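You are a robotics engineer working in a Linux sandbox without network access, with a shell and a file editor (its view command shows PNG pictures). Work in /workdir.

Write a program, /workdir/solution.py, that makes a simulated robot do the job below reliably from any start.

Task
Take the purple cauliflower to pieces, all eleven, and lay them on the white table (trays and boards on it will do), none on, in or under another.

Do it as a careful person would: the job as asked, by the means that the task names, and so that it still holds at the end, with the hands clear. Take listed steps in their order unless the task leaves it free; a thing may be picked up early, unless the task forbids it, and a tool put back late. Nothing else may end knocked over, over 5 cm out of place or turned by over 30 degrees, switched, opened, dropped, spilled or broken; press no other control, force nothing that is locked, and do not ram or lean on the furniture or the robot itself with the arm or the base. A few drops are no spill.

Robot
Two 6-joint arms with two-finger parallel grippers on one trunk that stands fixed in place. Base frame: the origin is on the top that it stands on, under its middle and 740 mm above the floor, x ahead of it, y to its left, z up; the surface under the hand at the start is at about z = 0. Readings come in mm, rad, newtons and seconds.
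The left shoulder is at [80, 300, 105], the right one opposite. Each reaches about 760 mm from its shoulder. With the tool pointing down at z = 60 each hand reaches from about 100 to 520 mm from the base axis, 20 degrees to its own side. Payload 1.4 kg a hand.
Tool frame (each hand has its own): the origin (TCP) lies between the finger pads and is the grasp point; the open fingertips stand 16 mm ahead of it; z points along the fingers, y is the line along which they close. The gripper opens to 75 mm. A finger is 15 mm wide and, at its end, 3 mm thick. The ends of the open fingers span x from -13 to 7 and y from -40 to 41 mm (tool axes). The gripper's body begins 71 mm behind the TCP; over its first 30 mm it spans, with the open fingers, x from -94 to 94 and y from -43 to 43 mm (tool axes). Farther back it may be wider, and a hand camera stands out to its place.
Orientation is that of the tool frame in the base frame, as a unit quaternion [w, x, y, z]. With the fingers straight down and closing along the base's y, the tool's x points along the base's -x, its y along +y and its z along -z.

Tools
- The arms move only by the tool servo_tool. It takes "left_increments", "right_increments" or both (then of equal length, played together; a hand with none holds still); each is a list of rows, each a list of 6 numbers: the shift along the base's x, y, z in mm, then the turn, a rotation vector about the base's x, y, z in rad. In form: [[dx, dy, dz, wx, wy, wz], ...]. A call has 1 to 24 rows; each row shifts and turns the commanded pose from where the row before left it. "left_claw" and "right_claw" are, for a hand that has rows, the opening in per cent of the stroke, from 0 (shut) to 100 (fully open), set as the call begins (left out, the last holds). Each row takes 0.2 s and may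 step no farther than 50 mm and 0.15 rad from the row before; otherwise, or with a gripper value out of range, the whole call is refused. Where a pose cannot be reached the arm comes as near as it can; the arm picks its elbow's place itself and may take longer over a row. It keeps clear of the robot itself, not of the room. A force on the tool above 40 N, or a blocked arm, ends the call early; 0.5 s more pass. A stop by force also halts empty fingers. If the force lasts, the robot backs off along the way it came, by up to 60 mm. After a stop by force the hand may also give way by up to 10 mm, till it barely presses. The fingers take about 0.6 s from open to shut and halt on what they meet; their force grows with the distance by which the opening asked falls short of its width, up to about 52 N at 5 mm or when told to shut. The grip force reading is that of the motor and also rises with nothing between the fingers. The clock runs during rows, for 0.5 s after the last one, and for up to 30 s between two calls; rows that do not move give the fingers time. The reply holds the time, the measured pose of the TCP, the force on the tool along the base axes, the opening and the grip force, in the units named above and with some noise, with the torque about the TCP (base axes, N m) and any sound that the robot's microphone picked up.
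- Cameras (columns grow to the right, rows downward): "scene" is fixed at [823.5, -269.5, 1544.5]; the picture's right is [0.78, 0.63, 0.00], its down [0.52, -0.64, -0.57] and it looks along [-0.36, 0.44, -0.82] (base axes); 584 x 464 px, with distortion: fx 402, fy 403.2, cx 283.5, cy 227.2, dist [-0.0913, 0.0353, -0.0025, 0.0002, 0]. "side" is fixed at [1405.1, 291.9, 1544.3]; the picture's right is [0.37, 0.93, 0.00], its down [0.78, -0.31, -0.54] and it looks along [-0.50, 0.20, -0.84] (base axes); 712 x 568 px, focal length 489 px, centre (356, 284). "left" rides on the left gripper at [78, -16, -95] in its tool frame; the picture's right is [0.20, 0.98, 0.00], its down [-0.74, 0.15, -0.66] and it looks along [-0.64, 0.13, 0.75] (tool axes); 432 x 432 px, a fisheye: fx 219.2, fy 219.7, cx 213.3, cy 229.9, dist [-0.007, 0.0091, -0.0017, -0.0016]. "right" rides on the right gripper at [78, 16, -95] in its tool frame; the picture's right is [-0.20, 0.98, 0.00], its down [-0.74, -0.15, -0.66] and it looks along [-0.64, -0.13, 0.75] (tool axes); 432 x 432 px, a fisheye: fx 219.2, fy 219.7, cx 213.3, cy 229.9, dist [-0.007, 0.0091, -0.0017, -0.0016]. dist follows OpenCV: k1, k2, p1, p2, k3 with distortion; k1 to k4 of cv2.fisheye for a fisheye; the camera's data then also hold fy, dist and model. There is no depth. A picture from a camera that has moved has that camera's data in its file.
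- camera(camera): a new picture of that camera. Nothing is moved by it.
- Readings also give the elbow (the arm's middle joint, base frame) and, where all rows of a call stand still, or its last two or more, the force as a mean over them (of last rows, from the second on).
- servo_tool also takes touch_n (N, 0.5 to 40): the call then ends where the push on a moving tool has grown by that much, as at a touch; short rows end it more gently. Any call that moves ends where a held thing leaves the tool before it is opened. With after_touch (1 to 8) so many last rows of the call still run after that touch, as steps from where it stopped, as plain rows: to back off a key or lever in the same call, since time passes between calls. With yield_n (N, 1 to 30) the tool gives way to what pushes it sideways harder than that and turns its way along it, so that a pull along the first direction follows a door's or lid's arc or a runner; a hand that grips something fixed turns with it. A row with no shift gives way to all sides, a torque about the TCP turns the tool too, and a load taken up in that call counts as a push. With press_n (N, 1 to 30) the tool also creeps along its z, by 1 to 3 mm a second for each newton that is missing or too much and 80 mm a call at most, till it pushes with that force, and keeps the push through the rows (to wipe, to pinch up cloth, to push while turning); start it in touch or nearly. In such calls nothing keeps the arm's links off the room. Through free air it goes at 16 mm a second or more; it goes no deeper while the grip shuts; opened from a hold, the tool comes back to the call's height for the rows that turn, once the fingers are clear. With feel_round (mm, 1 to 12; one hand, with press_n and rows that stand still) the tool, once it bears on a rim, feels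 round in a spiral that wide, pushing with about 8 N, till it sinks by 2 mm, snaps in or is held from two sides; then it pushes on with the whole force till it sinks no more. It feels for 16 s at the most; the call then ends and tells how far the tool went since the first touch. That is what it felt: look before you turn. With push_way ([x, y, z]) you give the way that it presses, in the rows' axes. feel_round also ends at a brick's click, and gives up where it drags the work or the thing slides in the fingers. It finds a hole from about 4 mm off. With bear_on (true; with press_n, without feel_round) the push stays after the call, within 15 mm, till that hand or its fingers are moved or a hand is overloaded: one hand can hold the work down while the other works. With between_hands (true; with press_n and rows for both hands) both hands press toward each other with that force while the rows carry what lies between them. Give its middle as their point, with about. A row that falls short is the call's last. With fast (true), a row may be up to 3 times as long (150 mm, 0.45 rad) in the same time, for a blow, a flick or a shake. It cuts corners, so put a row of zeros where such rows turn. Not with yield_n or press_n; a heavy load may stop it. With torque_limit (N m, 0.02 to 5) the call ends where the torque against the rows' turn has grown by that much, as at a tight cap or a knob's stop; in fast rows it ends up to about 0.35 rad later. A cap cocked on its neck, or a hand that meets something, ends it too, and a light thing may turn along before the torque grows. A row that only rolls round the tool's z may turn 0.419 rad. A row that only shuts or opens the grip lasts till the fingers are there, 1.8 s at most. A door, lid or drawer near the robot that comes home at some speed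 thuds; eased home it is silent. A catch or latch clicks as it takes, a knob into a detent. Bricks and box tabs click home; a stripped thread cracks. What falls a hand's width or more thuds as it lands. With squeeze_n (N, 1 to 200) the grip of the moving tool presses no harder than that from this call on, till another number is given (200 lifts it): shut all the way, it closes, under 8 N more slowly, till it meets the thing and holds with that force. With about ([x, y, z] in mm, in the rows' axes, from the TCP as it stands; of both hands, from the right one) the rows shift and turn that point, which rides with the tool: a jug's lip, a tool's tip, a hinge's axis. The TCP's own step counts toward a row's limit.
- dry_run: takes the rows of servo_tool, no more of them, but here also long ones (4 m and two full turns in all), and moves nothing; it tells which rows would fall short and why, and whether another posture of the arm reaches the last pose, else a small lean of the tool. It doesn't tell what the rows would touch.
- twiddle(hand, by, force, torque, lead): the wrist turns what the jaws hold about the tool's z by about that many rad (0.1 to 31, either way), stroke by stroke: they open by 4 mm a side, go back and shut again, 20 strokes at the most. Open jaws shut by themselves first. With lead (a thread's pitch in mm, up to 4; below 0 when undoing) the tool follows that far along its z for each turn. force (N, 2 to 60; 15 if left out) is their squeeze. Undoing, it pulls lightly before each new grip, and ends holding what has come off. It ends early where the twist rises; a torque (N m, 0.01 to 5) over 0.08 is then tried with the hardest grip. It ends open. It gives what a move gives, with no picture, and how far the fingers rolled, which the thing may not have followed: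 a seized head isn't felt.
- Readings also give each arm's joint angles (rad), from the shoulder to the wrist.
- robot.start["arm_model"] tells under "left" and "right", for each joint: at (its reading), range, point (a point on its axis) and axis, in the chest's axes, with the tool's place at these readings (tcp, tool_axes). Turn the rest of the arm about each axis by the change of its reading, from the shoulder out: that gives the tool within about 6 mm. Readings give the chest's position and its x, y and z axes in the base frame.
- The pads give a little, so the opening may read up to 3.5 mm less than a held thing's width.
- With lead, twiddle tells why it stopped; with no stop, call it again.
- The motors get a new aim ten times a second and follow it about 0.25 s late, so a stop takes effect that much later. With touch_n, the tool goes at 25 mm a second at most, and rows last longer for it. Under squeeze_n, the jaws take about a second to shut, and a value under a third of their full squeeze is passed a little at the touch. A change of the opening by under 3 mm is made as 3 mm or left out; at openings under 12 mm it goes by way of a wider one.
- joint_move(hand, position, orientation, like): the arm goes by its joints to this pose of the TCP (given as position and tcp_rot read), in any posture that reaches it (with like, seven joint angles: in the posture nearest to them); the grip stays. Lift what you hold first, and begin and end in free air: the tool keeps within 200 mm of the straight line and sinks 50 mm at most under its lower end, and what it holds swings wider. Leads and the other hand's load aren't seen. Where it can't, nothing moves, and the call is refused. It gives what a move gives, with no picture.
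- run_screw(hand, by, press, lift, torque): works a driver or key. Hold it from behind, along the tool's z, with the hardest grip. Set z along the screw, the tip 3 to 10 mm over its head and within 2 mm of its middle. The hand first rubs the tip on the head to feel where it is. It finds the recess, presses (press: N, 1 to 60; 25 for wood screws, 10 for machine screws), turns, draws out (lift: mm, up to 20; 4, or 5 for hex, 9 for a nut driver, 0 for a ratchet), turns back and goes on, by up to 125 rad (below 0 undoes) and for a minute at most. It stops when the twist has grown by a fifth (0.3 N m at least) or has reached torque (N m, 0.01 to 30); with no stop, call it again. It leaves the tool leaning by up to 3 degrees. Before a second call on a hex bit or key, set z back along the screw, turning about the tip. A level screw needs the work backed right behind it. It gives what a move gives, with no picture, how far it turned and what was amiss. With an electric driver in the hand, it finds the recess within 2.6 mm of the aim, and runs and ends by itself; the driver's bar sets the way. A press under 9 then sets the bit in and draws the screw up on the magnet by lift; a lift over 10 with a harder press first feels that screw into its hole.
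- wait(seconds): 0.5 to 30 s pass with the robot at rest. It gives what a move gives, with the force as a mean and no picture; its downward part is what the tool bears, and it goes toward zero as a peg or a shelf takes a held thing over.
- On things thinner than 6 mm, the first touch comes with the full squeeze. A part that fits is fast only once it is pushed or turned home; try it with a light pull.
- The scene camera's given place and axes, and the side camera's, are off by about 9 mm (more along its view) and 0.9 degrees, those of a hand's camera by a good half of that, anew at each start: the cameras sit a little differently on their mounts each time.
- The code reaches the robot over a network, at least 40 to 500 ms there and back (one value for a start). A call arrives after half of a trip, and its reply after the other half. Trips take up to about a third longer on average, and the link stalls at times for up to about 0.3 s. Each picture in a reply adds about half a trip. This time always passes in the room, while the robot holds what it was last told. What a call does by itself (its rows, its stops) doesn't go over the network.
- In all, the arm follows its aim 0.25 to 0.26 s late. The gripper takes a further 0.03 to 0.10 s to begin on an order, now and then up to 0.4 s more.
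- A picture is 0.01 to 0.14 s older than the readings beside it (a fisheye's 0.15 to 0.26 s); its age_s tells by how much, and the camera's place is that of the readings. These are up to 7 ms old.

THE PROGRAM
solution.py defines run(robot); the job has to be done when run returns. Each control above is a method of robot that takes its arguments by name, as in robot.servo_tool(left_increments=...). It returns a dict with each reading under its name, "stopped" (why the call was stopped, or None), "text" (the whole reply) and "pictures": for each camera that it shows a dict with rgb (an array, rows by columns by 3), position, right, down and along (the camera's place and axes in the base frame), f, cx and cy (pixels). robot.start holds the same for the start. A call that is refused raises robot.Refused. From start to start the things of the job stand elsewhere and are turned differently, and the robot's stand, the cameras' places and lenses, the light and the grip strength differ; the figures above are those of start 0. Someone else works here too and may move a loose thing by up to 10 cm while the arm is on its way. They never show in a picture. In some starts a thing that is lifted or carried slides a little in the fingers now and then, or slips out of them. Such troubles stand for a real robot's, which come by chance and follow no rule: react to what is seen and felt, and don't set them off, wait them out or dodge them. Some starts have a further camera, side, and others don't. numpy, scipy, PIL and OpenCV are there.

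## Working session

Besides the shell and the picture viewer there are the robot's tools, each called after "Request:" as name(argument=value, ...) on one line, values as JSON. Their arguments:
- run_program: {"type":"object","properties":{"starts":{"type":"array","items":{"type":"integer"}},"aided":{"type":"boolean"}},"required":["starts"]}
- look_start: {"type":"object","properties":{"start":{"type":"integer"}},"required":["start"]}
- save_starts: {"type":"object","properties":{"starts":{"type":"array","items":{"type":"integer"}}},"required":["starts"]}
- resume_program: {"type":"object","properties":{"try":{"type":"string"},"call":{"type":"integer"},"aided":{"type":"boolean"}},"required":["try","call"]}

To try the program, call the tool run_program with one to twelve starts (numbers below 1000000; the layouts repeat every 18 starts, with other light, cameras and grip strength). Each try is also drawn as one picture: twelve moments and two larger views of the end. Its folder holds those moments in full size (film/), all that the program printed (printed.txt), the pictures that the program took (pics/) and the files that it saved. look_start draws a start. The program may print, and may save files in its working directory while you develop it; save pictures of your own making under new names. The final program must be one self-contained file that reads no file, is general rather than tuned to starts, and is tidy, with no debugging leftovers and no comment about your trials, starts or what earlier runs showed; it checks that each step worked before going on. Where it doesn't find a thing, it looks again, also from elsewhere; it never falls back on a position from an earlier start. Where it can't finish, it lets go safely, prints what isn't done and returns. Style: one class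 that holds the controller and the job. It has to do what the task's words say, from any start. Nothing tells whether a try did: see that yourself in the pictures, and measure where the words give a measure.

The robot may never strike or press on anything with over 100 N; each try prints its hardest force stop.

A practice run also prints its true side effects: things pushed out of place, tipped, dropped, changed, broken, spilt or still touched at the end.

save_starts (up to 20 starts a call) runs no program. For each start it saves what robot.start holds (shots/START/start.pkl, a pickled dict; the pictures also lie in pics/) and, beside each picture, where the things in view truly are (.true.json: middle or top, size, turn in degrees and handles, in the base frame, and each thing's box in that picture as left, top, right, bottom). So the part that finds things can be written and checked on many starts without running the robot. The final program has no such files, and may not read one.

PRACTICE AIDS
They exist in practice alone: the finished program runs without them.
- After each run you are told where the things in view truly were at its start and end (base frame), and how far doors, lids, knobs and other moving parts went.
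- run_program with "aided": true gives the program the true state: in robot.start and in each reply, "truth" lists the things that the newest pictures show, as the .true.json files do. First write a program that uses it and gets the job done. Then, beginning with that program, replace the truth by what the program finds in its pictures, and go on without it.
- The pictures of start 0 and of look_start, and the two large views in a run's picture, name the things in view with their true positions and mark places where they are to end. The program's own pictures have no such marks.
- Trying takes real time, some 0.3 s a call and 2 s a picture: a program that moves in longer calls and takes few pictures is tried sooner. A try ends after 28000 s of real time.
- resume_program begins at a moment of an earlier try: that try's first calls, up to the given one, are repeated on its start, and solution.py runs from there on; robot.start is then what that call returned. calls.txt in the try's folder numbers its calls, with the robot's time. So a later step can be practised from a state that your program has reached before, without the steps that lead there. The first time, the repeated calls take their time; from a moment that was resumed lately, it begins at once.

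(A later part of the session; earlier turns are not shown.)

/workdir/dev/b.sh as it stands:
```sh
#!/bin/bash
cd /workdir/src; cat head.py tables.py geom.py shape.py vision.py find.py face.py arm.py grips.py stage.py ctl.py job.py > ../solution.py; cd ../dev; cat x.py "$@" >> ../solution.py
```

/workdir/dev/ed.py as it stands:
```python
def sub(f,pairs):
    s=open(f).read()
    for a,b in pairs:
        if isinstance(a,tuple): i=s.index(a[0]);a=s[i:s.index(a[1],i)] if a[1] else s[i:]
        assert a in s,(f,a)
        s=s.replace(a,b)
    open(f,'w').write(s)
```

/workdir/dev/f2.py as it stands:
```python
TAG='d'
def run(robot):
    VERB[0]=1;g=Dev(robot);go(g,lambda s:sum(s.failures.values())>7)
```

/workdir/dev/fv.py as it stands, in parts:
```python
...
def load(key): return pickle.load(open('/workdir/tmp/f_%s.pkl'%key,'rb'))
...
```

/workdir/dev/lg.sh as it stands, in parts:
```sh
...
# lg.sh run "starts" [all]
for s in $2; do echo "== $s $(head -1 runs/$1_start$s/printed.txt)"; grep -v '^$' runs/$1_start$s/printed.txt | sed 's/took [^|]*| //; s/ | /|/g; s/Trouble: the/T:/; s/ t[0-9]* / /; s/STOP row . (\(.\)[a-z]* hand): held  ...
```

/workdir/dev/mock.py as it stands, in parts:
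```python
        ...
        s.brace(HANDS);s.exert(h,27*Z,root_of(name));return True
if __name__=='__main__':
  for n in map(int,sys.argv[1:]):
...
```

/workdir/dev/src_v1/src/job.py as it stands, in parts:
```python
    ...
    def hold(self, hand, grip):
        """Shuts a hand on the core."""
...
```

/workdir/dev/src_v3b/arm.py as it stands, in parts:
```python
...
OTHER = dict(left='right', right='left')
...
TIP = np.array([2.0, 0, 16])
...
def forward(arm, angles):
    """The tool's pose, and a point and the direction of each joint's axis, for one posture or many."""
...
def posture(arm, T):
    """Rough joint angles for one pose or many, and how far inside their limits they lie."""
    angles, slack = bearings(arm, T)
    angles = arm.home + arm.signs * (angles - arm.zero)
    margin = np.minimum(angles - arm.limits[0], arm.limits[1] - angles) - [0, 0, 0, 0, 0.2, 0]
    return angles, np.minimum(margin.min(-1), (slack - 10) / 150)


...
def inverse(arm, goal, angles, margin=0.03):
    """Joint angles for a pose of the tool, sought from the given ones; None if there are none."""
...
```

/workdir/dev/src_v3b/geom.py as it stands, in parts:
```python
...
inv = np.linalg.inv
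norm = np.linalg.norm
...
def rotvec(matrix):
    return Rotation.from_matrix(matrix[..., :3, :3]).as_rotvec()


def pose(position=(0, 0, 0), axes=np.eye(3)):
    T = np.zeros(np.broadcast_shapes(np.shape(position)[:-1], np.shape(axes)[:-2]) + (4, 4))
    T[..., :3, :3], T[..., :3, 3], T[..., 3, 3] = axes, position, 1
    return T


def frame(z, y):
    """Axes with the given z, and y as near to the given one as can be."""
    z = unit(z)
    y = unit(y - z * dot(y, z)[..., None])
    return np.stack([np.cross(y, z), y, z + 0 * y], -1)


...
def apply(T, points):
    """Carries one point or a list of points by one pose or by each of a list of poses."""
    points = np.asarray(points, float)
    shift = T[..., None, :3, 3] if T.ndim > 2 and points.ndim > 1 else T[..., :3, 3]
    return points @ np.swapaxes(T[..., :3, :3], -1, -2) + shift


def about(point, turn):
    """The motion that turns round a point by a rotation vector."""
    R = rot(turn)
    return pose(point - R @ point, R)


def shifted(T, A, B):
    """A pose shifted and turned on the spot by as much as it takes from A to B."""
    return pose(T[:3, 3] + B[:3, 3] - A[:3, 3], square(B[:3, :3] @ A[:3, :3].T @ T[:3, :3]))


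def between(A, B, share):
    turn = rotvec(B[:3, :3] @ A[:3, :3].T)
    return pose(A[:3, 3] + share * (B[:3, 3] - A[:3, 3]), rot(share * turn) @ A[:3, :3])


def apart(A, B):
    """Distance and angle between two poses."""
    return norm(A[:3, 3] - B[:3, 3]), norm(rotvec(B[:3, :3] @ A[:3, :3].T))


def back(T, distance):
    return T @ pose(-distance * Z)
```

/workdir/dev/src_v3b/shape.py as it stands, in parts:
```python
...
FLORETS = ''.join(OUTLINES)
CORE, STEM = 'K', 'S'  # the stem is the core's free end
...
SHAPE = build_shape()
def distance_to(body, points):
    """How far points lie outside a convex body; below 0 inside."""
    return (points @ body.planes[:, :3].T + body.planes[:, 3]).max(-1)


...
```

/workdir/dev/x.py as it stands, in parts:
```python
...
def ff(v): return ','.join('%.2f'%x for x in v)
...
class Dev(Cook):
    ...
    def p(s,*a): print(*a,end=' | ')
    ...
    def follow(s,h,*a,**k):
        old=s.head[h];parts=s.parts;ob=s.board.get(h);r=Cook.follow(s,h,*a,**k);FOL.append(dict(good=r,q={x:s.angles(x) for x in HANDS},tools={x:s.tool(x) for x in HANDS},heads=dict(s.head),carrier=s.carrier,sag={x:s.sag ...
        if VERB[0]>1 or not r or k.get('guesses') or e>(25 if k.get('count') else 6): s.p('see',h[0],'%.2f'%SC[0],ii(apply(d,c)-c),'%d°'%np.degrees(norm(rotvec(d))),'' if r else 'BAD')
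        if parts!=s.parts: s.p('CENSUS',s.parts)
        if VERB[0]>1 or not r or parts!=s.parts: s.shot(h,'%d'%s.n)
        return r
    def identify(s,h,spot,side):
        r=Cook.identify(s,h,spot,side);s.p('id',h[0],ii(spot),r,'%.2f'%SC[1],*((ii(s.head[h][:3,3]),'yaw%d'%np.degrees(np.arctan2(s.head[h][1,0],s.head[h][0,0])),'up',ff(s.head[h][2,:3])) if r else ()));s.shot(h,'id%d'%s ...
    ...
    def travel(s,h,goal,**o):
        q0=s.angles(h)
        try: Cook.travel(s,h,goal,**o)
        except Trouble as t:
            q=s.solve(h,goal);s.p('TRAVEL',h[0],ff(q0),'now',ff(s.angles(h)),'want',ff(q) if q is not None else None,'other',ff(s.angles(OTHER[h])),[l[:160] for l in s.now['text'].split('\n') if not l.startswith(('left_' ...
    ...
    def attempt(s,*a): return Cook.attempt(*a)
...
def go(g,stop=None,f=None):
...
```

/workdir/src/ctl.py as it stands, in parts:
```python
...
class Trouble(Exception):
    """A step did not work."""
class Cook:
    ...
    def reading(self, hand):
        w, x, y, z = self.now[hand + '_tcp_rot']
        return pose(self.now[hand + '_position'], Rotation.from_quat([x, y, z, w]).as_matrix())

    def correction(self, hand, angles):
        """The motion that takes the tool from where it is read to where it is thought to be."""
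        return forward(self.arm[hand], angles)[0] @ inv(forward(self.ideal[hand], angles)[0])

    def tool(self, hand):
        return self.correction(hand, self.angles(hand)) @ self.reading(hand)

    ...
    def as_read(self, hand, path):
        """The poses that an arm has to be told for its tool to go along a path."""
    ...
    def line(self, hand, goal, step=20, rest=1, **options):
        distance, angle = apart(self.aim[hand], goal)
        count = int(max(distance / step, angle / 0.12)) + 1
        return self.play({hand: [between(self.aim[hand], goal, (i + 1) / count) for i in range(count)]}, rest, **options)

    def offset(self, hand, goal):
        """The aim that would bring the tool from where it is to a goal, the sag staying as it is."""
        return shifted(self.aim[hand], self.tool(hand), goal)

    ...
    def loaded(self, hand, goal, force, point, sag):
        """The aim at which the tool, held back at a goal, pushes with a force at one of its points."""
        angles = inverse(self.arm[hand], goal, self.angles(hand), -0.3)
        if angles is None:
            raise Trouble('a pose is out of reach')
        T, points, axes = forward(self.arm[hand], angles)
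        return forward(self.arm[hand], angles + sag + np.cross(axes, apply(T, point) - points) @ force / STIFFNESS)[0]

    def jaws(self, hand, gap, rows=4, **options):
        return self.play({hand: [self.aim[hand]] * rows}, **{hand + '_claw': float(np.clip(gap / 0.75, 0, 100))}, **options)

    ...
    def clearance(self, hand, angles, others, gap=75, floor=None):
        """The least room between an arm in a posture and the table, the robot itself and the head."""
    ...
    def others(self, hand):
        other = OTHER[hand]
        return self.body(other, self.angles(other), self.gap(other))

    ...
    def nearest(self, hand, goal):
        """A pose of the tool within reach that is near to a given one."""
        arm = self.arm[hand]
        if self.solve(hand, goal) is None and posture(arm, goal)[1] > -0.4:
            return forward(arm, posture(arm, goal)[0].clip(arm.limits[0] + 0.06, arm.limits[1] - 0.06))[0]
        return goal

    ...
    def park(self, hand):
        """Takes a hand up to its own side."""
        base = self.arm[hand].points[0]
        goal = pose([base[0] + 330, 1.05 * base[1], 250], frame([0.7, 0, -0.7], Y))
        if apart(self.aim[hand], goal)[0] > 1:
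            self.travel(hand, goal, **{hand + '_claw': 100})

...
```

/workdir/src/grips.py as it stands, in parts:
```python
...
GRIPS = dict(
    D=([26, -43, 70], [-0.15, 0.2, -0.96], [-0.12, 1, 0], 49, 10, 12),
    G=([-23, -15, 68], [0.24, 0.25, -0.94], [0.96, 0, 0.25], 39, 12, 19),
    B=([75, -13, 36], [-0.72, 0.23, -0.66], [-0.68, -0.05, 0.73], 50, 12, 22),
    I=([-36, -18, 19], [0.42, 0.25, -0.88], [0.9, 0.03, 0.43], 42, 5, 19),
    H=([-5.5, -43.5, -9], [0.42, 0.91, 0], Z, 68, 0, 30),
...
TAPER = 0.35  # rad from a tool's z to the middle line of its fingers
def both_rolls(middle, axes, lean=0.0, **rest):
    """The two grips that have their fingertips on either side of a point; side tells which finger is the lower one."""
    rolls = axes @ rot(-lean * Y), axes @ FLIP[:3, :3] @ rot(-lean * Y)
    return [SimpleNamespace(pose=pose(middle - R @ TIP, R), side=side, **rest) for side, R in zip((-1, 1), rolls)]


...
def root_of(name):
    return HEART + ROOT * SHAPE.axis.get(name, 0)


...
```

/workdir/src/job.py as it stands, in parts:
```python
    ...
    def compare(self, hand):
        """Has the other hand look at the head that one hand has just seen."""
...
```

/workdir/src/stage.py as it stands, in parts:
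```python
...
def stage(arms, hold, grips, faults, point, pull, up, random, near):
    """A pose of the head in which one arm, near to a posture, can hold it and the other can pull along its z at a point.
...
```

View /workdir/tmp/v.png

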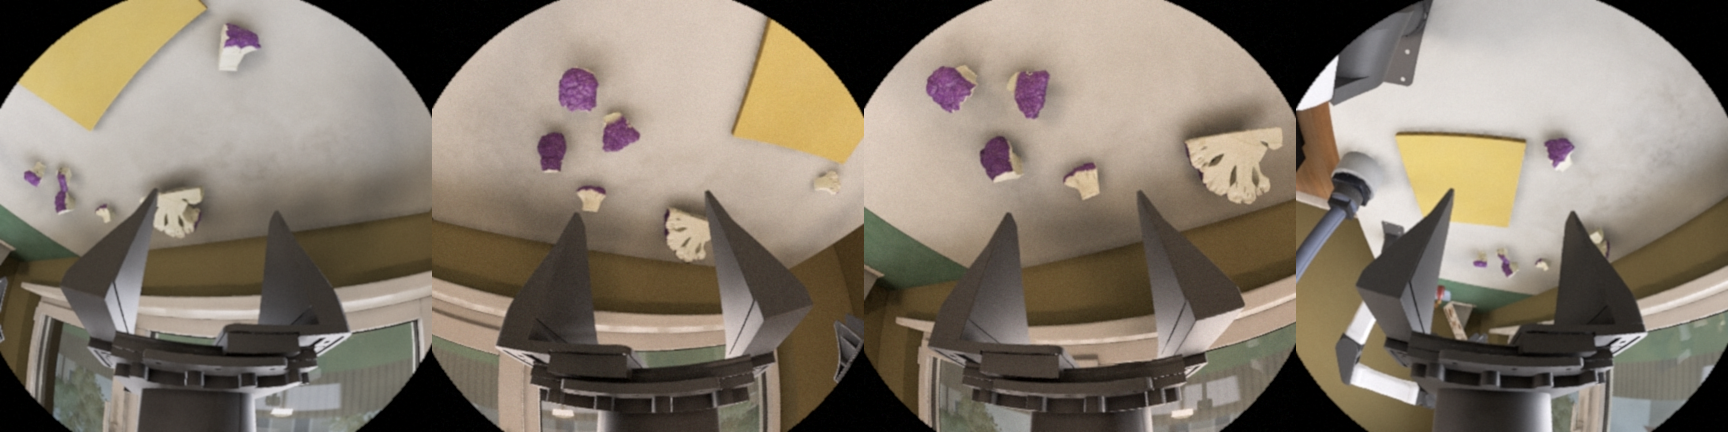

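```bash
cd /workdir; for r in 134 136 137; do for d in runs/${r}_start*; do grep -v '^$' $d/printed.txt | grep 'held thing left' | sed 's/ | /|/g' | python3 -c "
import sys,re
for l in sys.stdin:
    for m in re.finditer(r'STOP row (\d+) \((.)\w+ hand\): held thing left tool',l):
        pre=l[:m.start()].split('|')[-3:-1];post=l[m.end():].split('|')[1:3]
        if any('pull' in p for p in post) and 'g0,3' in ' '.join(post): continue
        print('$r ${d##*start}',l.split(':')[0].split()[-1],[p[:34] for p in pre],'ROW',m.group(1),m.group(2),[p[:44] for p in post])
"; done; done
```

```text
134 42 ABCEFGHIJK ['@38 t71 ABCEFGHIJK: Gr f0.4 s-1 c1'] ROW 8 r ['Trouble: the fingers met nothing\n']
136 57 ABCEFGHIJK ['-10,-18,72/14,-18,78 g22', 'g21'] ROW 5 r ['Trouble: the fingers slid off\n']
136 62 ABCDEFGHIJK ['Dl f0.0 s1 c1', '25,-33,78/22,0,85 g31'] ROW 9 l ['see l 0.78 16,4,1 1° ', 'yaw-159']
136 63 FHJK ['g29', 'SECURE'] ROW 2 r ['<thud>', 'see l 0.27 0,0,0 0° BAD']
136 64 JK ['HOLD 0.54 -3,3,-4 -13,1,0° g34.2', 'HOLD 0.52 -1,1,-7 -12,1,2° g35.3'] ROW 6 r ['pull False F0 (26:15) g8,33', 'Trouble: the floret does not come off\n']
136 64 JK ['HOLD 0.56 0,0,-17 -18,0,3° g34.6', 'HOLD 0.55 1,0,-17 -17,0,4° g34.6'] ROW 4 l ['pull False F8 (0:1) g33,0', 'Trouble: the core slipped out of the fingers']
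137 67 ACEFK ['g30', 'SECURE'] ROW 1 l ['see l 0.71 0,-13,-12 27° ', 'HOLD 0.71 -18,-23,-15 -35,2,27° g0.0']
137 69 ACEFHJK ['see l 0.24 0,0,0 0° BAD', 'HOLD 0.48 3,2,0 -4,-20,0° g37.7'] ROW 4 r ['<thud>', 'pull True F19 (17:18) g0,0']
137 70 ACEFHJK ['g38', 'pull True F21 (19:22) g38,36'] ROW 10 l ['<thud>', 'TRAVEL r 0.18,0.78,0.80,0.77,0.68,1.60 now 0']
137 72 ABCEFGHIJK ['@80 t155 ABCEFGHIJK: Gl f1.8 s1 c2', '-11,-11,79/9,-11,84 g18'] ROW 3 l ['Trouble: the grip is too shallow\n']
137 72 ACEFHJK ['<pop>', 'g39'] ROW 16 r ['<thud>', 'pull True F14 (10:11) wig g32,0']
```

```bash
cd /workdir; cp -r src dev/src_v4; cat dev/ed.py; cat > dev/e46.py <<'E'
import sys;sys.path.insert(0,'dev')
from ed import sub
sub('arm',[("TIP = np","FRICTION = np.array([6, 14, 15, 14, 10, 10]) / 1000  # rad by which a moving joint trails its aim\nTIP = np")])
sub('grips',[
("""    H=([-5.5, -43.5, -9], [0.42, 0.91, 0], Z, 68, 0, 30),
    J=([-14.5, -36.5, -10], [0.47, 0.88, 0], Z, 64, 0, 27),
""","""    J=([-18.5, -35.5, -10], [0.68, 0.73, 0], Z, 64, 0, 25),
    H=([-5.5, -43.5, -9], [0.5, 0.87, 0], Z, 68, 0, 30),
"""),
("SimpleNamespace(pose=pose(middle - R @ TIP, R), side=side, **rest)","SimpleNamespace(pose=pose(middle - R @ TIP, R), way=axes[:, 2], side=side, **rest)"),
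("""        for other in set(parts) - {name, CORE, 'J'} if not push else ():  # J is too thin to be in the way
""","""        for other in set(parts) - {name, CORE} if not push else ():
"""),
])
sub('find',[("parts.replace(name, '') if name in parts else name + parts for name","''.join(sorted(set(parts) ^ {name})) for name")])
sub('ctl',[
(("    def as_read(","        rows = {hand: [] for"),'''    def as_read(self, hand, path):
        """The poses that an arm has to be told for its tool to go along a path, as far as its joints allow."""
        arm, angles, told = self.arm[hand], self.angles(hand), []
        for T in path:
            found = inverse(arm, T, angles, -0.5)
            angles = angles if found is None else found.clip(*arm.limits)
            if found is None or (angles != found).any():
                T = forward(arm, angles)[0]
            told.append(inv(self.correction(hand, angles)) @ T)
        return told, T

    def stand(self, hand):
        """Notes that a hand is told to be where it is."""
        self.told[hand], self.aim[hand] = self.reading(hand), self.tool(hand)

    def play(self, paths, rest=0, **options):
        """Takes hands through lists of poses, together. False if the move was stopped."""
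        length, told, ends = max(map(len, paths.values())) + rest, {}, {}
        for hand, path in paths.items():
            told[hand], ends[hand] = self.as_read(hand, path)
            told[hand] = [self.told[hand]] + told[hand] + told[hand][-1:] * (length - len(path))
'''),
("""                for hand in paths:
                    self.told[hand], self.aim[hand] = self.reading(hand), self.tool(hand)
                return False""","""                for hand in paths:
                    self.stand(hand)
                return False"""),
("told[hand][-1], paths[hand][-1]","told[hand][-1], ends[hand]"),
(("    def offset(","    def loaded("),'''    def glide(self, hand, goal, step=8, **options):
        """Takes the tool straight to a goal, each joint's aim leading by as much as friction holds that joint back."""
        arm, start, lead = self.arm[hand], self.tool(hand), self.sag(hand)
        count, way, path = int(max(np.array(apart(start, goal)) / [step, 0.1])) + 1, [self.angles(hand)], []
        for share in np.linspace(0, 1, count + 1):
            way.append(inverse(arm, between(start, goal, share), way[-1], -0.3))
            if way[-1] is None:
                raise Trouble('a pose is out of reach')
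        for angles, change in zip(way[1:], np.gradient(way[1:], axis=0)):
            push = FRICTION * np.clip(count * change / 0.003, -1, 1)
            lead = np.where(lead * push >= push ** 2, lead, push)
            path.append(forward(arm, angles + lead)[0])
        return self.play({hand: path}, 2, **options)

    def settle(self, hand, goal, within_mm=1.0, tries=2):
        for _ in range(tries):
            distance, angle = apart(self.tool(hand), goal)
            if distance > within_mm or angle > 0.02:
                self.glide(hand, goal)

    def sag(self, hand):
        """How far each joint is from its aim."""
        aim, now = (inverse(self.arm[hand], T, self.angles(hand), -0.3) for T in (self.aim[hand], self.tool(hand)))
        return np.zeros(6) if aim is None or now is None else aim - now

'''),
("""        arm, others = self.arm[hand], self.others(hand)
        first = inverse""","""        arm, others = self.arm[hand], self.others(hand)

        def check_aim():
            if np.abs(self.sag(hand)).max() > (0.12 if len(self.load[hand]) else 0.06):
                self.stand(hand)  # the robot has dropped some of what it was told

        check_aim()
        first = inverse"""),
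("""                    if (np.array(apart(self.tool(hand), goal)) > [60, 0.35]).any():
                        self.told[hand], self.aim[hand] = self.reading(hand), self.tool(hand)
""","""                    check_aim()
                    if (np.array(apart(self.tool(hand), goal)) > [60, 0.35]).any():
"""),
])
sub('job',[
("""        expected, parts = self.head[hand] @ grip.pose, self.parts
        self.travel(hand, self.nearest(hand, back(expected, (70 if self.carrier else 50) + short)), **{hand + '_claw': grip.gap / 0.75})
""","""        expected, parts = self.head[hand] @ grip.pose, self.parts
        self.travel(hand, self.nearest(hand, back(expected, (70 if self.carrier else 50) + short)), **{hand + '_claw': grip.gap / 0.75})
"""),
("""            self.settle(hand, self.head[hand] @ back(grip.pose, distance), 1.0, 2)
""","""            self.glide(hand, self.head[hand] @ pose(-distance * grip.way) @ grip.pose)
"""),
("self.settle(hand, self.head[hand] @ back(grip.pose, short), 0.7, 3)","self.settle(hand, self.head[hand] @ pose(-short * grip.way) @ grip.pose, 1.2)"),
("        self.line(hand, self.offset(hand, self.head[hand] @ grip.pose), 4)\n","        self.glide(hand, self.head[hand] @ grip.pose, 4)\n"),
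("            self.settle(hand, self.head[hand] @ grip.pose, 1.5, 2)\n        self.jaws(hand, 0, 8","            self.settle(hand, self.head[hand] @ grip.pose, 1.5)\n        self.jaws(hand, 0, 8"),
("self.settle(hand, self.head[hand] @ self.hold.pose, 1.5, 2)","self.settle(hand, self.head[hand] @ self.hold.pose, 1.5)"),
("        self.settle(hand, pose(25 * Z) @ place, 3, 2)\n","        self.glide(hand, pose(25 * Z) @ place)\n"),
("self.line(hand, self.offset(hand, pose(-6 * Z) @ place), 5, touch_n=6)","self.line(hand, shifted(self.aim[hand], self.tool(hand), pose(-6 * Z) @ place), 5, touch_n=6)"),
(("        T, pick, _ = stage(","        self.head[free] = self.head[carrier]\n        return grips"),'''        T, pick, _ = stage([self.arm[carrier], self.arm[free]], hold, np.array([grip.pose for grip in grips]), np.array(faults),
                           root_of(grips[0].name), pull, Z if self.held == CORE else 25 * self.head[carrier][2, :3], self.random,
                           self.angles(carrier))
        goal = self.nearest(carrier, T @ hold)
        if self.clearance(carrier, posture(self.arm[carrier], goal)[0], self.others(carrier)) < 15:
            self.park(free)
        self.travel(carrier, goal)
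        self.line(carrier, shifted(self.aim[carrier], self.tool(carrier), goal), 8)
        if self.held != CORE:
            swung = [self.tool(carrier) @ about(TIP, angle * Y) @ inv(self.tool(carrier)) for angle in (-0.5, -0.25, 0.25, 0.5)]
            if not self.follow(carrier, (8, 0.15)):
                self.follow(carrier, (8, 0.15), guesses=[swing @ self.head[carrier] for swing in swung])
            if again and apart(self.head[carrier], T)[1] > 0.15:
                return self.present(grips, pull, False)
'''),
("def present(self, grips, pull=0):","def present(self, grips, pull=0, again=True):"),
("if not self.loose or self.follow(worker, (8, 0.1)):","if not self.loose or (not self.doubt and self.follow(worker, (8, 0.1))):"),
("""            for spot in found[:2]:
                if norm(spot - self.arm[hand].points[0]) > 580:
                    self.park(hand)
                    hand = OTHER[hand]
                if self.identify(hand, spot, side):
                    return None if self.pairs else self.compare(hand)
""","""            for spot in found[:2]:
                if norm(spot - self.arm[hand].points[0]) > 580:
                    self.park(hand)
                    hand = OTHER[hand]
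                if self.attempt(self.identify, hand, spot, side) and self.head:
                    return None if self.pairs else self.compare(hand)
"""),
])
E
python3 dev/e46.py; cat dev/t36.py | head -30; cat dev/t27.py
```

```text
def sub(f,pairs):
    s=open(f).read()
    for a,b in pairs:
        if isinstance(a,tuple): i=s.index(a[0]);a=s[i:s.index(a[1],i)] if a[1] else s[i:]
        assert a in s,(f,a)
        s=s.replace(a,b)
    open(f,'w').write(s)
exec(open('dev/mock.py').read().split("if __name__")[0])
g=Mock(Robot(1));parts=FLORETS+'K'
for n in GRIPS:
    if n in sys.argv[1]:
        gs=grips_on(n,parts);o=[]
        for x in gs:
            cam=apply(back(x.pose,45),g.nominal['right'][:3,3]);m=np.isin(SHAPE.owner,list(parts));area=(dot(unit(cam-SHAPE.cells[m]),SHAPE.normals[m]).clip(0)*3.4).sum()
            P=apply(pose(Z*dict(H=-1.5,J=1.5).get(n,0))@x.pose,finger_points(dict(H=42,J=36,F=32,C=34).get(n,32),4));d=min([(distance_to(SHAPE.bodies[k],P).min(),k) for k in parts if k not in (n,'K')]+[(99,'-')])
            o.append('%+d f%.1f %s%.0f K%.0f v%d'%(x.side,x.fault,d[1],d[0],distance_to(SHAPE.bodies['K'],P).min(),area))
        print(n,' | '.join(o))
    parts=parts.replace(n,'')
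exec(open('dev/mock.py').read().split("if __name__")[0])
order=''.join(GRIPS)
r=Robot(0);g=Mock(r)
for name in sys.argv[1]:
  parts=order[order.index(name):]+'K'
  for holder in sys.argv[2].split(','):
    print(name,holder,end=': ')
    for gr in grips_on(name,parts,[float(x) for x in sys.argv[3].split(',')]):
        if gr.fault>12: continue
        arms=[g.arm[holder],g.arm[OTHER[holder]]]
        T,_,c=stage(arms,core_grip(holder,parts).pose,gr.pose[None],np.zeros(1),root_of(name),PULL,Z,np.random.default_rng(0),g.angles(holder))
        lag=[np.abs(strain(a,posture(a,T@P)[0],apply(T,root_of(name)),PULL*T[:3,2])).max() for a,P in zip(arms,(core_grip(holder,parts).pose,gr.pose))]
        print('[%s s%d f%.1f c%.1f lag%.2f z%d]'%(ff(gr.pose[:2,2]),gr.side,gr.fault,c,max(lag),T[2,3]),end=' ')
    print()Traceback (most recent call last):
  File "/workdir/dev/e46.py", line 3, in <module>
    sub('arm',[("TIP = np","FRICTION = np.array([6, 14, 15, 14, 10, 10]) / 1000  # rad by which a moving joint trails its aim\nTIP = np")])
    ~~~^^^^^^^^^^^^^^^^^^^^^^^^^^^^^^^^^^^^^^^^^^^^^^^^^^^^^^^^^^^^^^^^^^^^^^^^^^^^^^^^^^^^^^^^^^^^^^^^^^^^^^^^^^^^^^^^^^^^^^^^^^^^^^^^^^^^
  File "/workdir/dev/ed.py", line 2, in sub
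    s=open(f).read()
      ~~~~^^^
FileNotFoundError: [Errno 2] No such file or directory: 'arm'
```

```bash
cd /workdir; sed -i "s#^def sub(f,pairs):#def sub(f,pairs):\n    f=f if '.' in f else '/workdir/src/%s.py'%f#" dev/ed.py; python3 dev/e46.py; bash dev/b.sh f2.py; python3 dev/t36.py JH; time python3 dev/t27.py JH left,right 0,-0.2,0.2,-0.4,0.4; grep -h ' J[lr] f' runs/134_start*/printed.txt runs/136_start*/printed.txt | sed 's/ | /|/g; s/took [^|]*|//' | grep HJK\\\|HIJK | sed 's/.*\(st[0-9]\)/\1/' | cut -c1-200 | head -30
```

```text
J -1 f9.8 H2 K1 v1567 | +1 f7.6 H-0 K4 v3043 | -1 f8.8 H2 K1 v1265 | +1 f7.7 H1 K4 v2926 | -1 f12.0 H1 K1 v1867 | +1 f11.1 H-2 K3 v3157 | -1 f13.6 H1 K2 v980 | +1 f9.2 H-0 K4 v2826 | -1 f16.4 H-2 K1 v2165 | +1 f15.9 H-6 K2 v3246
H -1 f1.9 E8 K4 v880 | +1 f0.0 E6 K7 v3231 | -1 f5.2 E7 K4 v613 | +1 f1.1 E5 K7 v3002 | -1 f2.3 F6 K5 v1195 | +1 f4.1 F2 K6 v3434 | -1 f9.6 E7 K5 v393 | +1 f4.0 E4 K7 v2724 | -1 f13.2 F1 K6 v1548 | +1 f13.6 F-3 K5 v3650
J left: [0.89,0.45 s-1 f9.8 c8.9 lag0.45 z220] [0.39,0.92 s1 f7.6 c8.0 lag0.48 z151] [0.96,0.27 s-1 f8.8 c12.8 lag0.48 z209] [0.56,0.83 s1 f7.7 c7.8 lag0.47 z142] [0.20,0.98 s1 f11.1 c8.1 lag0.49 z182] [0.72,0.70 s1 f9.2 c7.4 lag0.48 z170] 
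J right: [0.89,0.45 s-1 f9.8 c6.2 lag0.42 z151] [0.39,0.92 s1 f7.6 c11.0 lag0.48 z285] [0.96,0.27 s-1 f8.8 c6.1 lag0.44 z134] [0.56,0.83 s1 f7.7 c8.8 lag0.47 z202] [0.20,0.98 s1 f11.1 c8.4 lag0.43 z392] [0.72,0.70 s1 f9.2 c10.2 lag0.47 z256] 
H left: [0.77,0.64 s-1 f1.9 c7.6 lag0.44 z265] [0.17,0.99 s1 f0.0 c8.6 lag0.49 z182] [0.88,0.48 s-1 f5.2 c9.7 lag0.46 z232] [0.36,0.93 s1 f1.1 c8.2 lag0.48 z158] [0.62,0.78 s-1 f2.3 c7.0 lag0.42 z272] [-0.03,1.00 s1 f4.1 c8.7 lag0.49 z247] [0.96,0.29 s-1 f9.6 c14.7 lag0.48 z191] [0.54,0.84 s1 f4.0 c7.9 lag0.41 z148] 
H right: [0.77,0.64 s-1 f1.9 c9.2 lag0.48 z195] [0.17,0.99 s1 f0.0 c9.1 lag0.43 z392] [0.88,0.48 s-1 f5.2 c7.2 lag0.47 z159] [0.36,0.93 s1 f1.1 c14.1 lag0.47 z286] [0.62,0.78 s-1 f2.3 c10.6 lag0.48 z267] [-0.03,1.00 s1 f4.1 c7.8 lag0.42 z317] [0.96,0.29 s-1 f9.6 c7.0 lag0.44 z147] [0.54,0.84 s1 f4.0 c9.8 lag0.47 z209] 
st9 342,18,139 up-0.0|Jr f0.0 s1|-20,-35,3/-20,-35,42 g36|g38|<pop, pop, thud>|pull True F23 (21:22) g33,35|lay 492,-146|
st9 288,50,153 up0.1|Jr f0.0 s1|-25,-31,1/-26,-31,39 g35|g30|STOP row 4 (right hand): held thing left tool|<pop, thud, thud>|pull True F19 (17:18) g0,36|Trouble: the floret slipped out of the fingers
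st9 293,-13,161 up0.2|Jr f0.6 s1|Trouble: the fingers met nothing
st9 277,-25,175 up0.1|Jr f0.0 s1|Trouble: the fingers met nothing
st10 308,-9,174 up0.1|Jr f0.0 s1|Trouble: the fingers met nothing
st10 322,24,231 up0.7|Jr f3.3 s1|see r 0.45 27,12,7 4° |see r 0.35 0,0,0 0° BAD|see r 0.33 0,0,0 0° BAD|-21,-37,-5/-20,-36,32 g34|g33|pull False F0 (26:29) g29,36|Trouble: the floret does not come off
st9 316,18,186 up0.1|Jr f0.8 s1|Trouble: the fingers met nothing
st11 331,52,184 up0.1|Jr f0.0 s1|see r 0.38 0,0,0 0° BAD|Trouble: the fingers met nothing
st9 265,27,161 up0.2|Jr f0.8 s1|Trouble: the fingers met nothing
st8 377,-11,173 up-0.0|Jl f0.4 s-1|-23,-34,5/-23,-34,36 g29|g25|<pop, thud>|pull True F23 (21:23) g12,36|new 430,202|lay 517,162|
st8 287,12,169 up0.1|Jr f0.0 s1|-23,-34,3/-23,-34,43 g37|g36|STOP row 4 (right hand): held thing left tool|<pop, pop, thud, thud>|pull True F25 (23:24) g0,36|Trouble: the floret slipped out of the fin
st9 299,-2,172 up0.2|Jr f0.8 s1|CENSUS ACEFJK|Trouble: the fingers met nothing
st8 338,31,145 up-0.0|Jr f0.0 s1|-23,-32,0/-24,-32,38 g35|g30|STOP row 4 (right hand): held thing left tool|<pop, thud>|pull True F19 (17:21) g0,36|Trouble: the floret slipped out of the fingers
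st9 307,14,153 up0.1|Jr f0.0 s1|Trouble: the fingers met nothing
st9 286,8,157 up0.0|Jr f0.0 s1|Trouble: the fingers met nothing
st9 431,131,215 up0.6|Jr f1.0 s-1|-21,-34,4/-21,-34,46 g39|g37|Trouble: a pose is out of reach
st8 451,-47,230 up0.6|Jr f1.0 s-1|see r 0.65 -40,7,5 4° |CENSUS ACEFHK|Trouble: the head is not as it was
st8 274,-35,157 up0.1|Jr f0.0 s1|-24,-33,2/-24,-33,39 g34|g31|STOP row 4 (right hand): held thing left tool|<pop>|pull True F19 (17:18) g0,34|Trouble: the floret slipped out of the fingers
st9 382,-13,141 up-0.0|Jr f0.0 s1|Trouble: the fingers met nothing
st10 305,10,155 up0.1|Jr f0.8 s1|Trouble: the fingers met nothing
st9 326,30,142 up-0.0|Jr f0.0 s1|Trouble: the fingers met nothing
st10 272,-11,159 up0.1|Jr f0.6 s1|CENSUS ACEFHK|Trouble: the head is not as it was
st7 404,-23,162 up0.1|Jl f0.4 s-1|-17,-39,5/-18,-38,44 g36|g33|<pop>|pull True F23 (21:20) g33,35|lay 569,184|
st8 281,-3,172 up0.1|Jr f0.0 s1|-25,-32,3/-26,-31,35 g29|g30|STOP row 4 (right hand): held thing left tool|<pop>|pull True F21 (19:21) g0,36|Trouble: the floret slipped out of the fingers
st8 276,6,157 up0.1|Jr f0.0 s1|Trouble: the fingers met nothing
st9 278,36,164 up0.2|Jr f0.8 s1|Trouble: the fingers met nothing
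st9 261,14,287 up0.6|Jr f0.6 s1|CENSUS ACEFHK|Trouble: the head is not as it was
st7 342,-3,205 up0.7|Jr f0.6 s1|see r 0.40 0,0,0 0° BAD|-20,-37,5/-20,-37,44 g36|g34|SECURE|HOLD 0.45 -2,-2,0 1,1,-2° g34.4|see l 0.41 0,0,0 0° BAD|HOLD 0.41 -1,-1,0 0,0,0° g34.4|<pop>|pull True F21 (
st9 273,36,175 up0.1|Jr f0.0 s1|-22,-34,3/-22,-34,42 g35|g33|STOP row 4 (right hand): held thing left tool|<pop, thud>|pull True F21 (19:20) g0,36|Trouble: the floret slipped out of the fingers
st9 290,31,167 up0.1|Jr f0.0 s1|Trouble: the fingers met nothing
real	0m27.890s
user	0m27.212s
sys	0m0.664s
```

```bash
cd /workdir; cat > dev/t43.py <<'E'
exec(open('dev/mock.py').read().split("if __name__")[0])
from scipy.spatial import ConvexHull
def dense(name,step=1.0):
    P=SHAPE.bodies[name].points;H=ConvexHull(P);out=[]
    for a,b,c in P[H.simplices]:
        n=int(max(norm(a-b),norm(a-c),norm(b-c))/step)+1;u,v=np.meshgrid(np.arange(n+1)/n,np.arange(n+1)/n);m=u+v<=1
        out.append(a+u[m,None]*(b-a)+v[m,None]*(c-a))
    P=np.vstack(out);return P[np.unique((P/step).round(),axis=0,return_index=True)[1]]
D={n:dense(n) for n in FLORETS+'K'}
def inside(L):
    z=L[:,2];return np.minimum(np.minimum(L[:,0]-np.interp(-z,[-16,-6,4,25,38,54],[-3,-12,-21,-40,-60,-95]),np.interp(-z,[-16,18],[7,11])-L[:,0]),16-z)
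def span(T,name):
    L=apply(inv(T),D[name]);m=inside(L)>0
    return (L[m,1].min(),L[m,1].max()) if m.sum()>3 else None
def judge(T,name,others):
    s=span(T,name)
    if s is None: return None
    gs=[]
    for e in (X,Z):
        a,b=span(T@pose(1.5*e),name),span(T@pose(-1.5*e),name)
        if a is None or b is None: return None
        gs.append((np.array(a)-np.array(b))/3)
    gs=np.array(gs);slope=norm(gs,axis=0);wedge=norm(gs[:,1]-gs[:,0])/2
    room=[]
    for sgn,y in ((-1,s[0]),(1,s[1])):
        L=apply(inv(T),np.vstack([D[o] for o in others]));room.append(np.hypot(np.maximum(0,-inside(L))*0.8,np.maximum(0,sgn*(y-L[:,1])-1.5)).min() if True else 0)
        over=(inside(L)>0)&(sgn*(L[:,1]-y)>-1.5)
        if over.any(): room[-1]=-inside(L)[over].max()*0.8
    return s[1]-s[0],slope.max(),wedge,min(room),(s[0]+s[1])/2
def gp(tip,z,y,side,gap=64):
    axes=frame(np.array(z,float),np.array(y,float));return both_rolls(np.array(tip)+axes@[0,gap/2+1.5,0],axes,TAPER)[side>0].pose
if __name__=='__main__':
    for tip,z in (((-23,-34),(.8,.6)),((-25,-31),(.8,.6)),((-20,-35),(.8,.6)),((-17,-39),(.8,.6)),((-20,-37),(.8,.6)),((-18.5,-35.5),(.68,.73)),((-14,-31),(.8,.6)),((-16,-30),(.8,.6)),((-16,-32),(.87,.5))):
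        print(tip,z,[np.round(judge(gp((*tip,-10),(*z,0),Z,s),'J','HK'),2).tolist() for s in (-1,1)])
    for n,o in (('H','EFK'),('F','CK'),('C','AK'),('A','K')):
        t,z,y,gap,*_=GRIPS[n];print(n,[np.round(judge(gp(t,z,y,s),n,o),2).tolist() for s in (-1,1)])
E
python3 dev/t43.py
```

```text
(-23, -34) (0.8, 0.6) [[43.51, 0.87, 0.44, -0.22, -1.53], [45.18, 0.66, 0.33, 1.54, 0.67]]
(-25, -31) (0.8, 0.6) [[40.4, 0.95, 0.48, -1.76, -3.06], [42.51, 0.93, 0.47, -0.02, 2.02]]
(-20, -35) (0.8, 0.6) [[46.02, 0.52, 0.26, -0.3, -0.33], [46.53, 0.44, 0.22, 1.49, 0.01]]
(-17, -39) (0.8, 0.6) [[47.57, 0.32, 0.16, 1.23, 0.49], [48.06, 0.18, 0.09, -0.6, -0.77]]
(-20, -37) (0.8, 0.6) [[46.29, 0.31, 0.16, 0.78, -0.13], [46.93, 0.34, 0.17, 2.28, -0.23]]
(-18.5, -35.5) (0.68, 0.73) [[47.35, 0.42, 0.22, -0.01, 0.35], [48.13, 0.18, 0.09, 0.11, -0.74]]
(-14, -31) (0.8, 0.6) [[47.2, 0.48, 0.24, -3.84, 0.1], [48.26, 0.18, 0.09, -2.84, -0.67]]
(-16, -30) (0.8, 0.6) [[46.52, 0.47, 0.24, -3.9, -0.24], [47.49, 0.37, 0.19, -3.01, -0.29]]
(-16, -32) (0.87, 0.5) [[46.15, 0.44, 0.22, -3.07, -0.4], [47.08, 0.43, 0.22, -1.9, -0.15]]
H [[55.39, 0.08, 0.05, 2.66, 3.34], [55.35, 0.02, 0.01, 4.76, -3.36]]
F [[42.96, 0.02, 0.01, 4.68, -1.81], [42.92, 0.02, 0.01, 5.47, 1.79]]
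C [[42.91, 0.01, 0.01, 5.04, -1.9], [42.89, 0.01, 0.01, 5.95, 1.89]]
A [[37.2, 0.06, 0.03, 6.15, -4.9], [37.2, 0.0, 0.0, 6.12, 4.9]]
```

```bash
cd /workdir; grep -h ' H[lr] f' runs/13[0-6]_start*/printed.txt | sed 's/ | /|/g; s/took [^|]*|//' | sed 's/^@[0-9]* t[0-9]* \([A-Z]*\):.*|\(H[lr] f\)/\1 \2/; s/SECURE.*\(<\|pull\)/S \1/' | cut -c1-130 | sort | head -50; echo;  grep -h ' J[lr] f' runs/13[0-7]_start*/printed.txt | sed 's/ | /|/g; s/took [^|]*|//' | sed 's/^@[0-9]* t[0-9]* \([A-Z]*\):.*|\(J[lr] f\)/\1 \2/; s/SECURE.*|\(<\|pull\)/S \1/; s/STOP[^|]*left tool/LEFT/; s/see[^|]*|//g' | grep '/' | cut -c1-130 | sort -t'|' -k2 | head -70
```

```text
ACEFHK Hl f0.0 s-1|-9,-42,2/-8,-43,47 g42|g38|S pull True F21 (19:19) g38,37|lay 453,163|
ACEFHK Hl f0.4 s-1|-7,-44,1/-7,-45,47 g43|g38|<pop>|pull True F21 (19:21) g38,36|lay 419,92|
ACEFHK Hr f0.0 s-1|-4,-43,1/-4,-43,57 g52|see r 0.34 0,0,0 0° BAD|pull False F0 (25:29) g52,35|Trouble: the floret does not come o
ACEFHK Hr f0.0 s-1|-5,-43,3/-6,-42,58 g52|<pop>|<pop, thud>|pull True F25 (23:24) g38,35|lay 314,-233|
ACEFHK Hr f0.0 s-1|-6,-43,3/-6,-43,47 g40|g38|S pull True F19 (17:21) g38,37|lay 507,-137|
ACEFHK Hr f0.0 s-1|<pop>|-2,-43,4/-3,-43,53 g46|<thud>|<pop>|pull True F21 (19:23) g39,34|lay 310,-133|
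ACEFHK Hr f0.0 s-1|see r 0.00 0,0,0 0° BAD|Trouble: the head is not where it was
ACEFHK Hr f0.0 s-1|see r 0.00 0,0,0 0° BAD|Trouble: the head is not where it was
ACEFHK Hr f0.0 s1|-6,-41,2/-6,-42,48 g43|g38|<pop>|pull True F21 (19:21) g38,36|lay 426,-151|
ACEFHK Hr f0.0 s1|see r 0.37 0,0,0 0° BAD|-2,-44,3/-2,-44,48 g42|g39|<pop>|pull True F21 (19:21) g39,34|lay 249,-166|
ACEFHK Hr f0.4 s-1|-10,-42,7/-11,-42,51 g41|g38|<pop>|pull True F21 (19:22) g38,36|new 283,83 310,-237|lay 344,-150|
ACEFHK Hr f0.4 s-1|-8,-42,4/-7,-42,47 g40|g37|<pop>|pull True F21 (19:21) g37,36|new 479,-287 498,-157|lay 585,-258|
ACEFHK Hr f0.4 s-1|see r 0.29 0,0,0 0° BAD|see r 0.34 0,0,0 0° BAD|-10,-36,4/-11,-36,32 g24|g22|<pop, thud>|pull True F23 (21:20) 
ACEFHK Hr f0.4 s-1|see r 0.37 0,0,0 0° BAD|see r 0.34 0,0,0 0° BAD|-7,-42,6/-7,-42,51 g42|g38|S pull True F19 (17:21) g38,35|new 4
ACEFHK Hr f0.4 s-1|see r 0.39 0,0,0 0° BAD|Trouble: the head is not where it was
ACEFHK Hr f0.4 s1|-2,-44,4/-1,-45,49 g42|<pop>|pull True F21 (19:21) g39,35|lay 432,-135|
ACEFHK Hr f0.4 s1|-4,-42,1/-3,-42,45 g41|<pop>|pull True F19 (17:20) g38,35|new 265,-213|new 414,-163|lay 231,-76|
ACEFHK Hr f0.4 s1|-5,-42,5/-5,-42,49 g41|<pop>|pull True F21 (19:21) g38,36|lay 352,-135|
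ACEFHK Hr f0.4 s1|-6,-42,5/-5,-42,49 g41|<pop>|pull True F21 (19:21) g38,34|lay 263,-194|
ACEFHK Hr f0.4 s1|-7,-42,4/-7,-41,48 g41|<pop>|pull True F19 (17:19) g38,35|lay 584,-257|
ACEFHK Hr f0.4 s1|see r 0.34 0,0,0 0° BAD|Trouble: the head is not where it was
ACEFHK Hr f0.4 s1|see r 0.34 0,0,0 0° BAD|see r 0.41 0,0,0 0° BAD|-5,-43,2/-5,-43,48 g42|see r 0.34 0,0,0 0° BAD|<pop>|pull True F
HJK Hl f1.9 s-1|-3,-47,3/-3,-47,48 g42|g38|<pop>|pull True F21 (19:20) g38,37|Trouble: no free way
HJK Hr f0.0 s-1|1,-44,5/0,-45,49 g41|g38|<pop>|pull True F21 (19:20) g39,35|lay 257,-233|

JK Jr f0.1 s-1|-12,-37,5/-12,-37,44 g35|g33|S pull True F19 (17:20) g33,37|lay 259,-41|
ACEFHJK Jr f5.6 s1|-13,-36,3/-13,-36,40 g35|<pop>|pull True F27 (25:26) g34,35|lay 466,-153|
JK Jr f0.1 s-1|-13,-37,5/-14,-37,44 g36|g33|S pull False F8 (0:1) g33,0|Trouble: the core slipped out of the fingers
JK Jr f0.5 s-1|-14,-35,8/-14,-35,46 g35|g33|<pop>|pull True F23 (21:22) g33,34|new 108,53|lay 249,51|
JK Jl f0.1 s-1|-14,-37,6/-14,-37,44 g35|g33|<pop>|pull True F21 (19:19) g33,37|lay 267,46|
JK Jl f0.7 s-1|-14,-37,7/-13,-37,45 g35|g33|S pull True F21 (19:19) g33,35|lay 399,90|
ACEFHJK Jr f5.6 s1|-15,-37,3/-15,-37,41 g35|STOP row 4 (right hand): arm was blocked|pull False F0 (27:28) g35,35|Trouble: the flo
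ACEFHJK Jr f5.6 s1|-16,-37,5/-16,-37,42 g34|<pop>|pull True F25 (23:23) g33,34|lay 446,-151|
ACEFHJK Jr f5.6 s1|-17,-36,3/-17,-36,42 g35|<pop>|pull True F19 (17:19) g33,37|lay 547,-173|
JK Jr f0.1 s-1|-17,-36,6/-17,-36,43 g33|g32|<pop>|pull True F21 (19:20) g32,35|new 433,-88 335,-209|lay 214,-87|
ACEFHJK Jr f5.6 s1|-17,-37,2/-17,-37,40 g36|STOP row 4 (right hand): arm was blocked|pull False F0 (21:23) g35,36|Trouble: the flo
ACEFHJK Jl f0.4 s-1|-17,-39,5/-18,-38,44 g36|g33|<pop>|pull True F23 (21:20) g33,35|lay 569,184|
ACEFHJK Jr f2.4 s-1|-18,-33,7/-18,-33,45 g34|<pop>|pull True F21 (19:22) g33,36|LEFT|<thud>|Trouble: the arm was stopped on its wa
ACEFHJK Jr f2.4 s-1|-18,-34,7/-19,-34,47 g37|<pop>|pull True F23 (21:23) g34,35|lay 307,-140|
ACEFHJK Jr f5.6 s1|-18,-35,2/-18,-36,41 g36|STOP row 4 (right hand): arm was blocked|<pop>|pull True F19 (17:18) g34,35|lay 559,-2
ACEFHJK Jr f5.6 s1|-18,-37,3/-18,-37,41 g35|STOP row 4 (right hand): arm was blocked|pull False F0 (25:26) g39,36|Trouble: the flo
JK Jr f0.1 s-1|-19,-34,6/-19,-34,44 g35|g33|S pull False F0 (26:15) g8,33|Trouble: the floret does not come off
ACEFHJK Jr f2.4 s-1|-20,-33,4/-20,-33,45 g38|<pop>|pull True F21 (19:22) g34,36|lay 539,-140|
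ACEFHJK Jr f5.6 s1|-20,-34,4/-20,-34,44 g37|LEFT|<pop, thud>|pull True F19 (17:20) g18,36|lay 485,-147|
ACEFHJK Jr f0.0 s1|-20,-35,3/-20,-35,42 g36|g38|<pop, pop, thud>|pull True F23 (21:22) g33,35|lay 492,-146|
ACEFHJK Jr f0.6 s1|-20,-37,5/-20,-37,44 g36|g34|S pull True F21 (19:20) g33,34|lay 335,-220|
ACEFHJK Jr f1.0 s-1|-21,-34,4/-21,-34,46 g39|g37|Trouble: a pose is out of reach
ACEFHJK Jr f3.3 s1|-21,-37,-5/-20,-36,32 g34|g33|pull False F0 (26:29) g29,36|Trouble: the floret does not come off
ACEFHJK Jr f0.0 s1|-22,-34,3/-22,-34,42 g35|g33|LEFT|<pop, thud>|pull True F21 (19:20) g0,36|Trouble: the floret slipped out of th
ACEFHJK Jr f0.0 s1|-23,-32,0/-24,-32,38 g35|g30|LEFT|<pop, thud>|pull True F19 (17:21) g0,36|Trouble: the floret slipped out of th
ACEFJK Jr f0.4 s1|-23,-33,0/-23,-33,16 g12|Trouble: the grip is too shallow
ACEFHJK Jr f0.6 s1|-23,-34,0/-23,-33,37 g35|g30|LEFT|<pop, thud>|pull True F21 (19:21) g0,36|Trouble: the floret slipped out of th
ACEFHJK Jr f0.0 s1|-23,-34,3/-23,-34,43 g37|g36|LEFT|<pop, pop, thud, thud>|pull True F25 (23:24) g0,36|Trouble: the floret slippe
ACEFHJK Jl f0.4 s-1|-23,-34,5/-23,-34,36 g29|g25|<pop, thud>|pull True F23 (21:23) g12,36|new 430,202|lay 517,162|
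ACEFHJK Jr f0.0 s1|-24,-32,2/-25,-32,36 g30|g28|LEFT|<pop, thud, thud>|pull True F19 (17:20) g0,36|Trouble: the floret slipped out
ACEFHJK Jr f0.0 s1|-24,-33,2/-24,-33,39 g34|g31|LEFT|<pop>|pull True F19 (17:18) g0,34|Trouble: the floret slipped out of the fing
ACEFHJK Jr f0.0 s1|-25,-31,1/-26,-31,39 g35|g30|LEFT|<pop, thud, thud>|pull True F19 (17:18) g0,36|Trouble: the floret slipped out
ACEFHJK Jr f0.0 s1|-25,-32,3/-26,-31,35 g29|g30|LEFT|<pop>|pull True F21 (19:21) g0,36|Trouble: the floret slipped out of the fing
```

```bash
cd /workdir; grep -l 'Jr f2.4 s-1\|Jl f0.4 s-1' runs/13[0-7]_start*/printed.txt; for f in $(grep -l 'Jr f2.4 s-1' runs/13[0-7]_start*/printed.txt | head -1); do grep -n '^    [HJ]=(\[' $(dirname $f)/solution.py; sed -n '/^def grips_on/,/^def stem_grips/p' $(dirname $f)/solution.py; done; grep -h 'Jr f2.4 s-1' runs/13[0-7]_start*/printed.txt | cut -c1-330
```

```text
runs/133_start30/printed.txt
runs/133_start31/printed.txt
runs/133_start37/printed.txt
runs/134_start44/printed.txt
runs/134_start48/printed.txt
810:    J=([-19, -35.5, -10], [0.75, 0.66, 0], Z, 64, 0, 25),
811:    H=([-5.5, -43, -9], [0.48, 0.87, 0], Z, 70, 0, 25),
def grips_on(name, parts, swings=(0, -0.2, 0.2, -0.4, 0.4)):
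    """Ways to take a floret, each with a measure of its faults."""
    tip, z, y, gap, push, _ = GRIPS[name]
    axes, grips = frame(z, y), []
    pivot = tip + axes @ [0, gap / 2 + 1.5, -10 * (push == 0)]
    for swing in swings:
        R = axes @ rot(swing * Y)
        grips += both_rolls(pivot + R[:, 2] * 10 * (push == 0), R, TAPER * (y is Z), name=name, tip=np.array(tip, float), gap=gap,
                            push=push, fault=(swing / 0.3) ** 2)
    for grip in grips:
        fingers = apply(grip.pose, finger_points(gap - 16, 5))
        for other in set(parts) - {name, CORE} if not push else ():
            grip.fault += (max(0, 7 - distance_to(SHAPE.bodies[other], fingers).min()) / 2) ** 2
    return grips


def stem_grips(parts):
@340 t604 ACEFHJK: hold 0.65 -2,-1,1 -4,-1,2° g35.1 | st10 502,28,203 up0.5 | Jr f2.4 s-1 | -18,-34,7/-19,-34,47 g37 | see r 0.36 0,0,0 0° BAD | took -19,-34,7/-19,-34,46 g36 | <pop> | pull True F23 (21:23) g34,35 | lay 307,-140 | 
@283 t492 ACEFHJK: hold 0.43 -5,3,6 -5,8,1° g35.9 | st10 476,75,256 up0.7 | Jr f2.4 s-1 | -20,-33,4/-20,-33,45 g38 | see r 0.39 0,0,0 0° BAD | took -19,-33,7/-20,-33,43 g34 | <pop> | pull True F21 (19:22) g34,36 | lay 539,-140 | 
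@276 t613 ACEFHJK: hold 0.42 1,3,-1 -17,0,-4° g36.1 | st10 471,13,238 up0.6 | Jr f2.4 s-1 | -18,-33,7/-18,-33,45 g34 | see r 0.40 0,0,0 0° BAD | took -18,-33,8/-18,-33,44 g33 | <pop> | pull True F21 (19:22) g33,36 | STOP row 16 (right hand): held thing left tool | <thud> | Trouble: the arm was stopped on its way
```

```bash
cd /workdir; cat > dev/e47.py <<'E'
import sys;sys.path.insert(0,'dev')
from ed import sub
sub('grips',[
("[0.68, 0.73, 0], Z, 64","[0.75, 0.66, 0], Z, 64"),
("""distance_to(SHAPE.bodies[other], fingers).min()) / 2) ** 2
    return grips
""","""distance_to(SHAPE.bodies[other], fingers).min()) / 2) ** 2
    return grips[::2] if name == 'J' and 'H' in parts else grips  # rolled the other way, a finger would catch on H
"""),
])
E
python3 dev/e47.py; cat > dev/f4.py <<'E'
TAG='d'
def run(robot):
    g=Dev(robot,'d4264_60');VERB[0]=1;glide=g.glide
    def gl(h,goal,*a,**k):
        r=glide(h,goal,*a,**k);d=inv(goal)@g.tool(h);g.p('gl',ff(apply(d,TIP)-TIP),'%.1f°'%np.degrees(norm(rotvec(d))));return r
    g.glide=gl
    go(g,lambda s:'B' not in s.parts)
E
bash dev/b.sh f4.py
```

```text
(no output)
```

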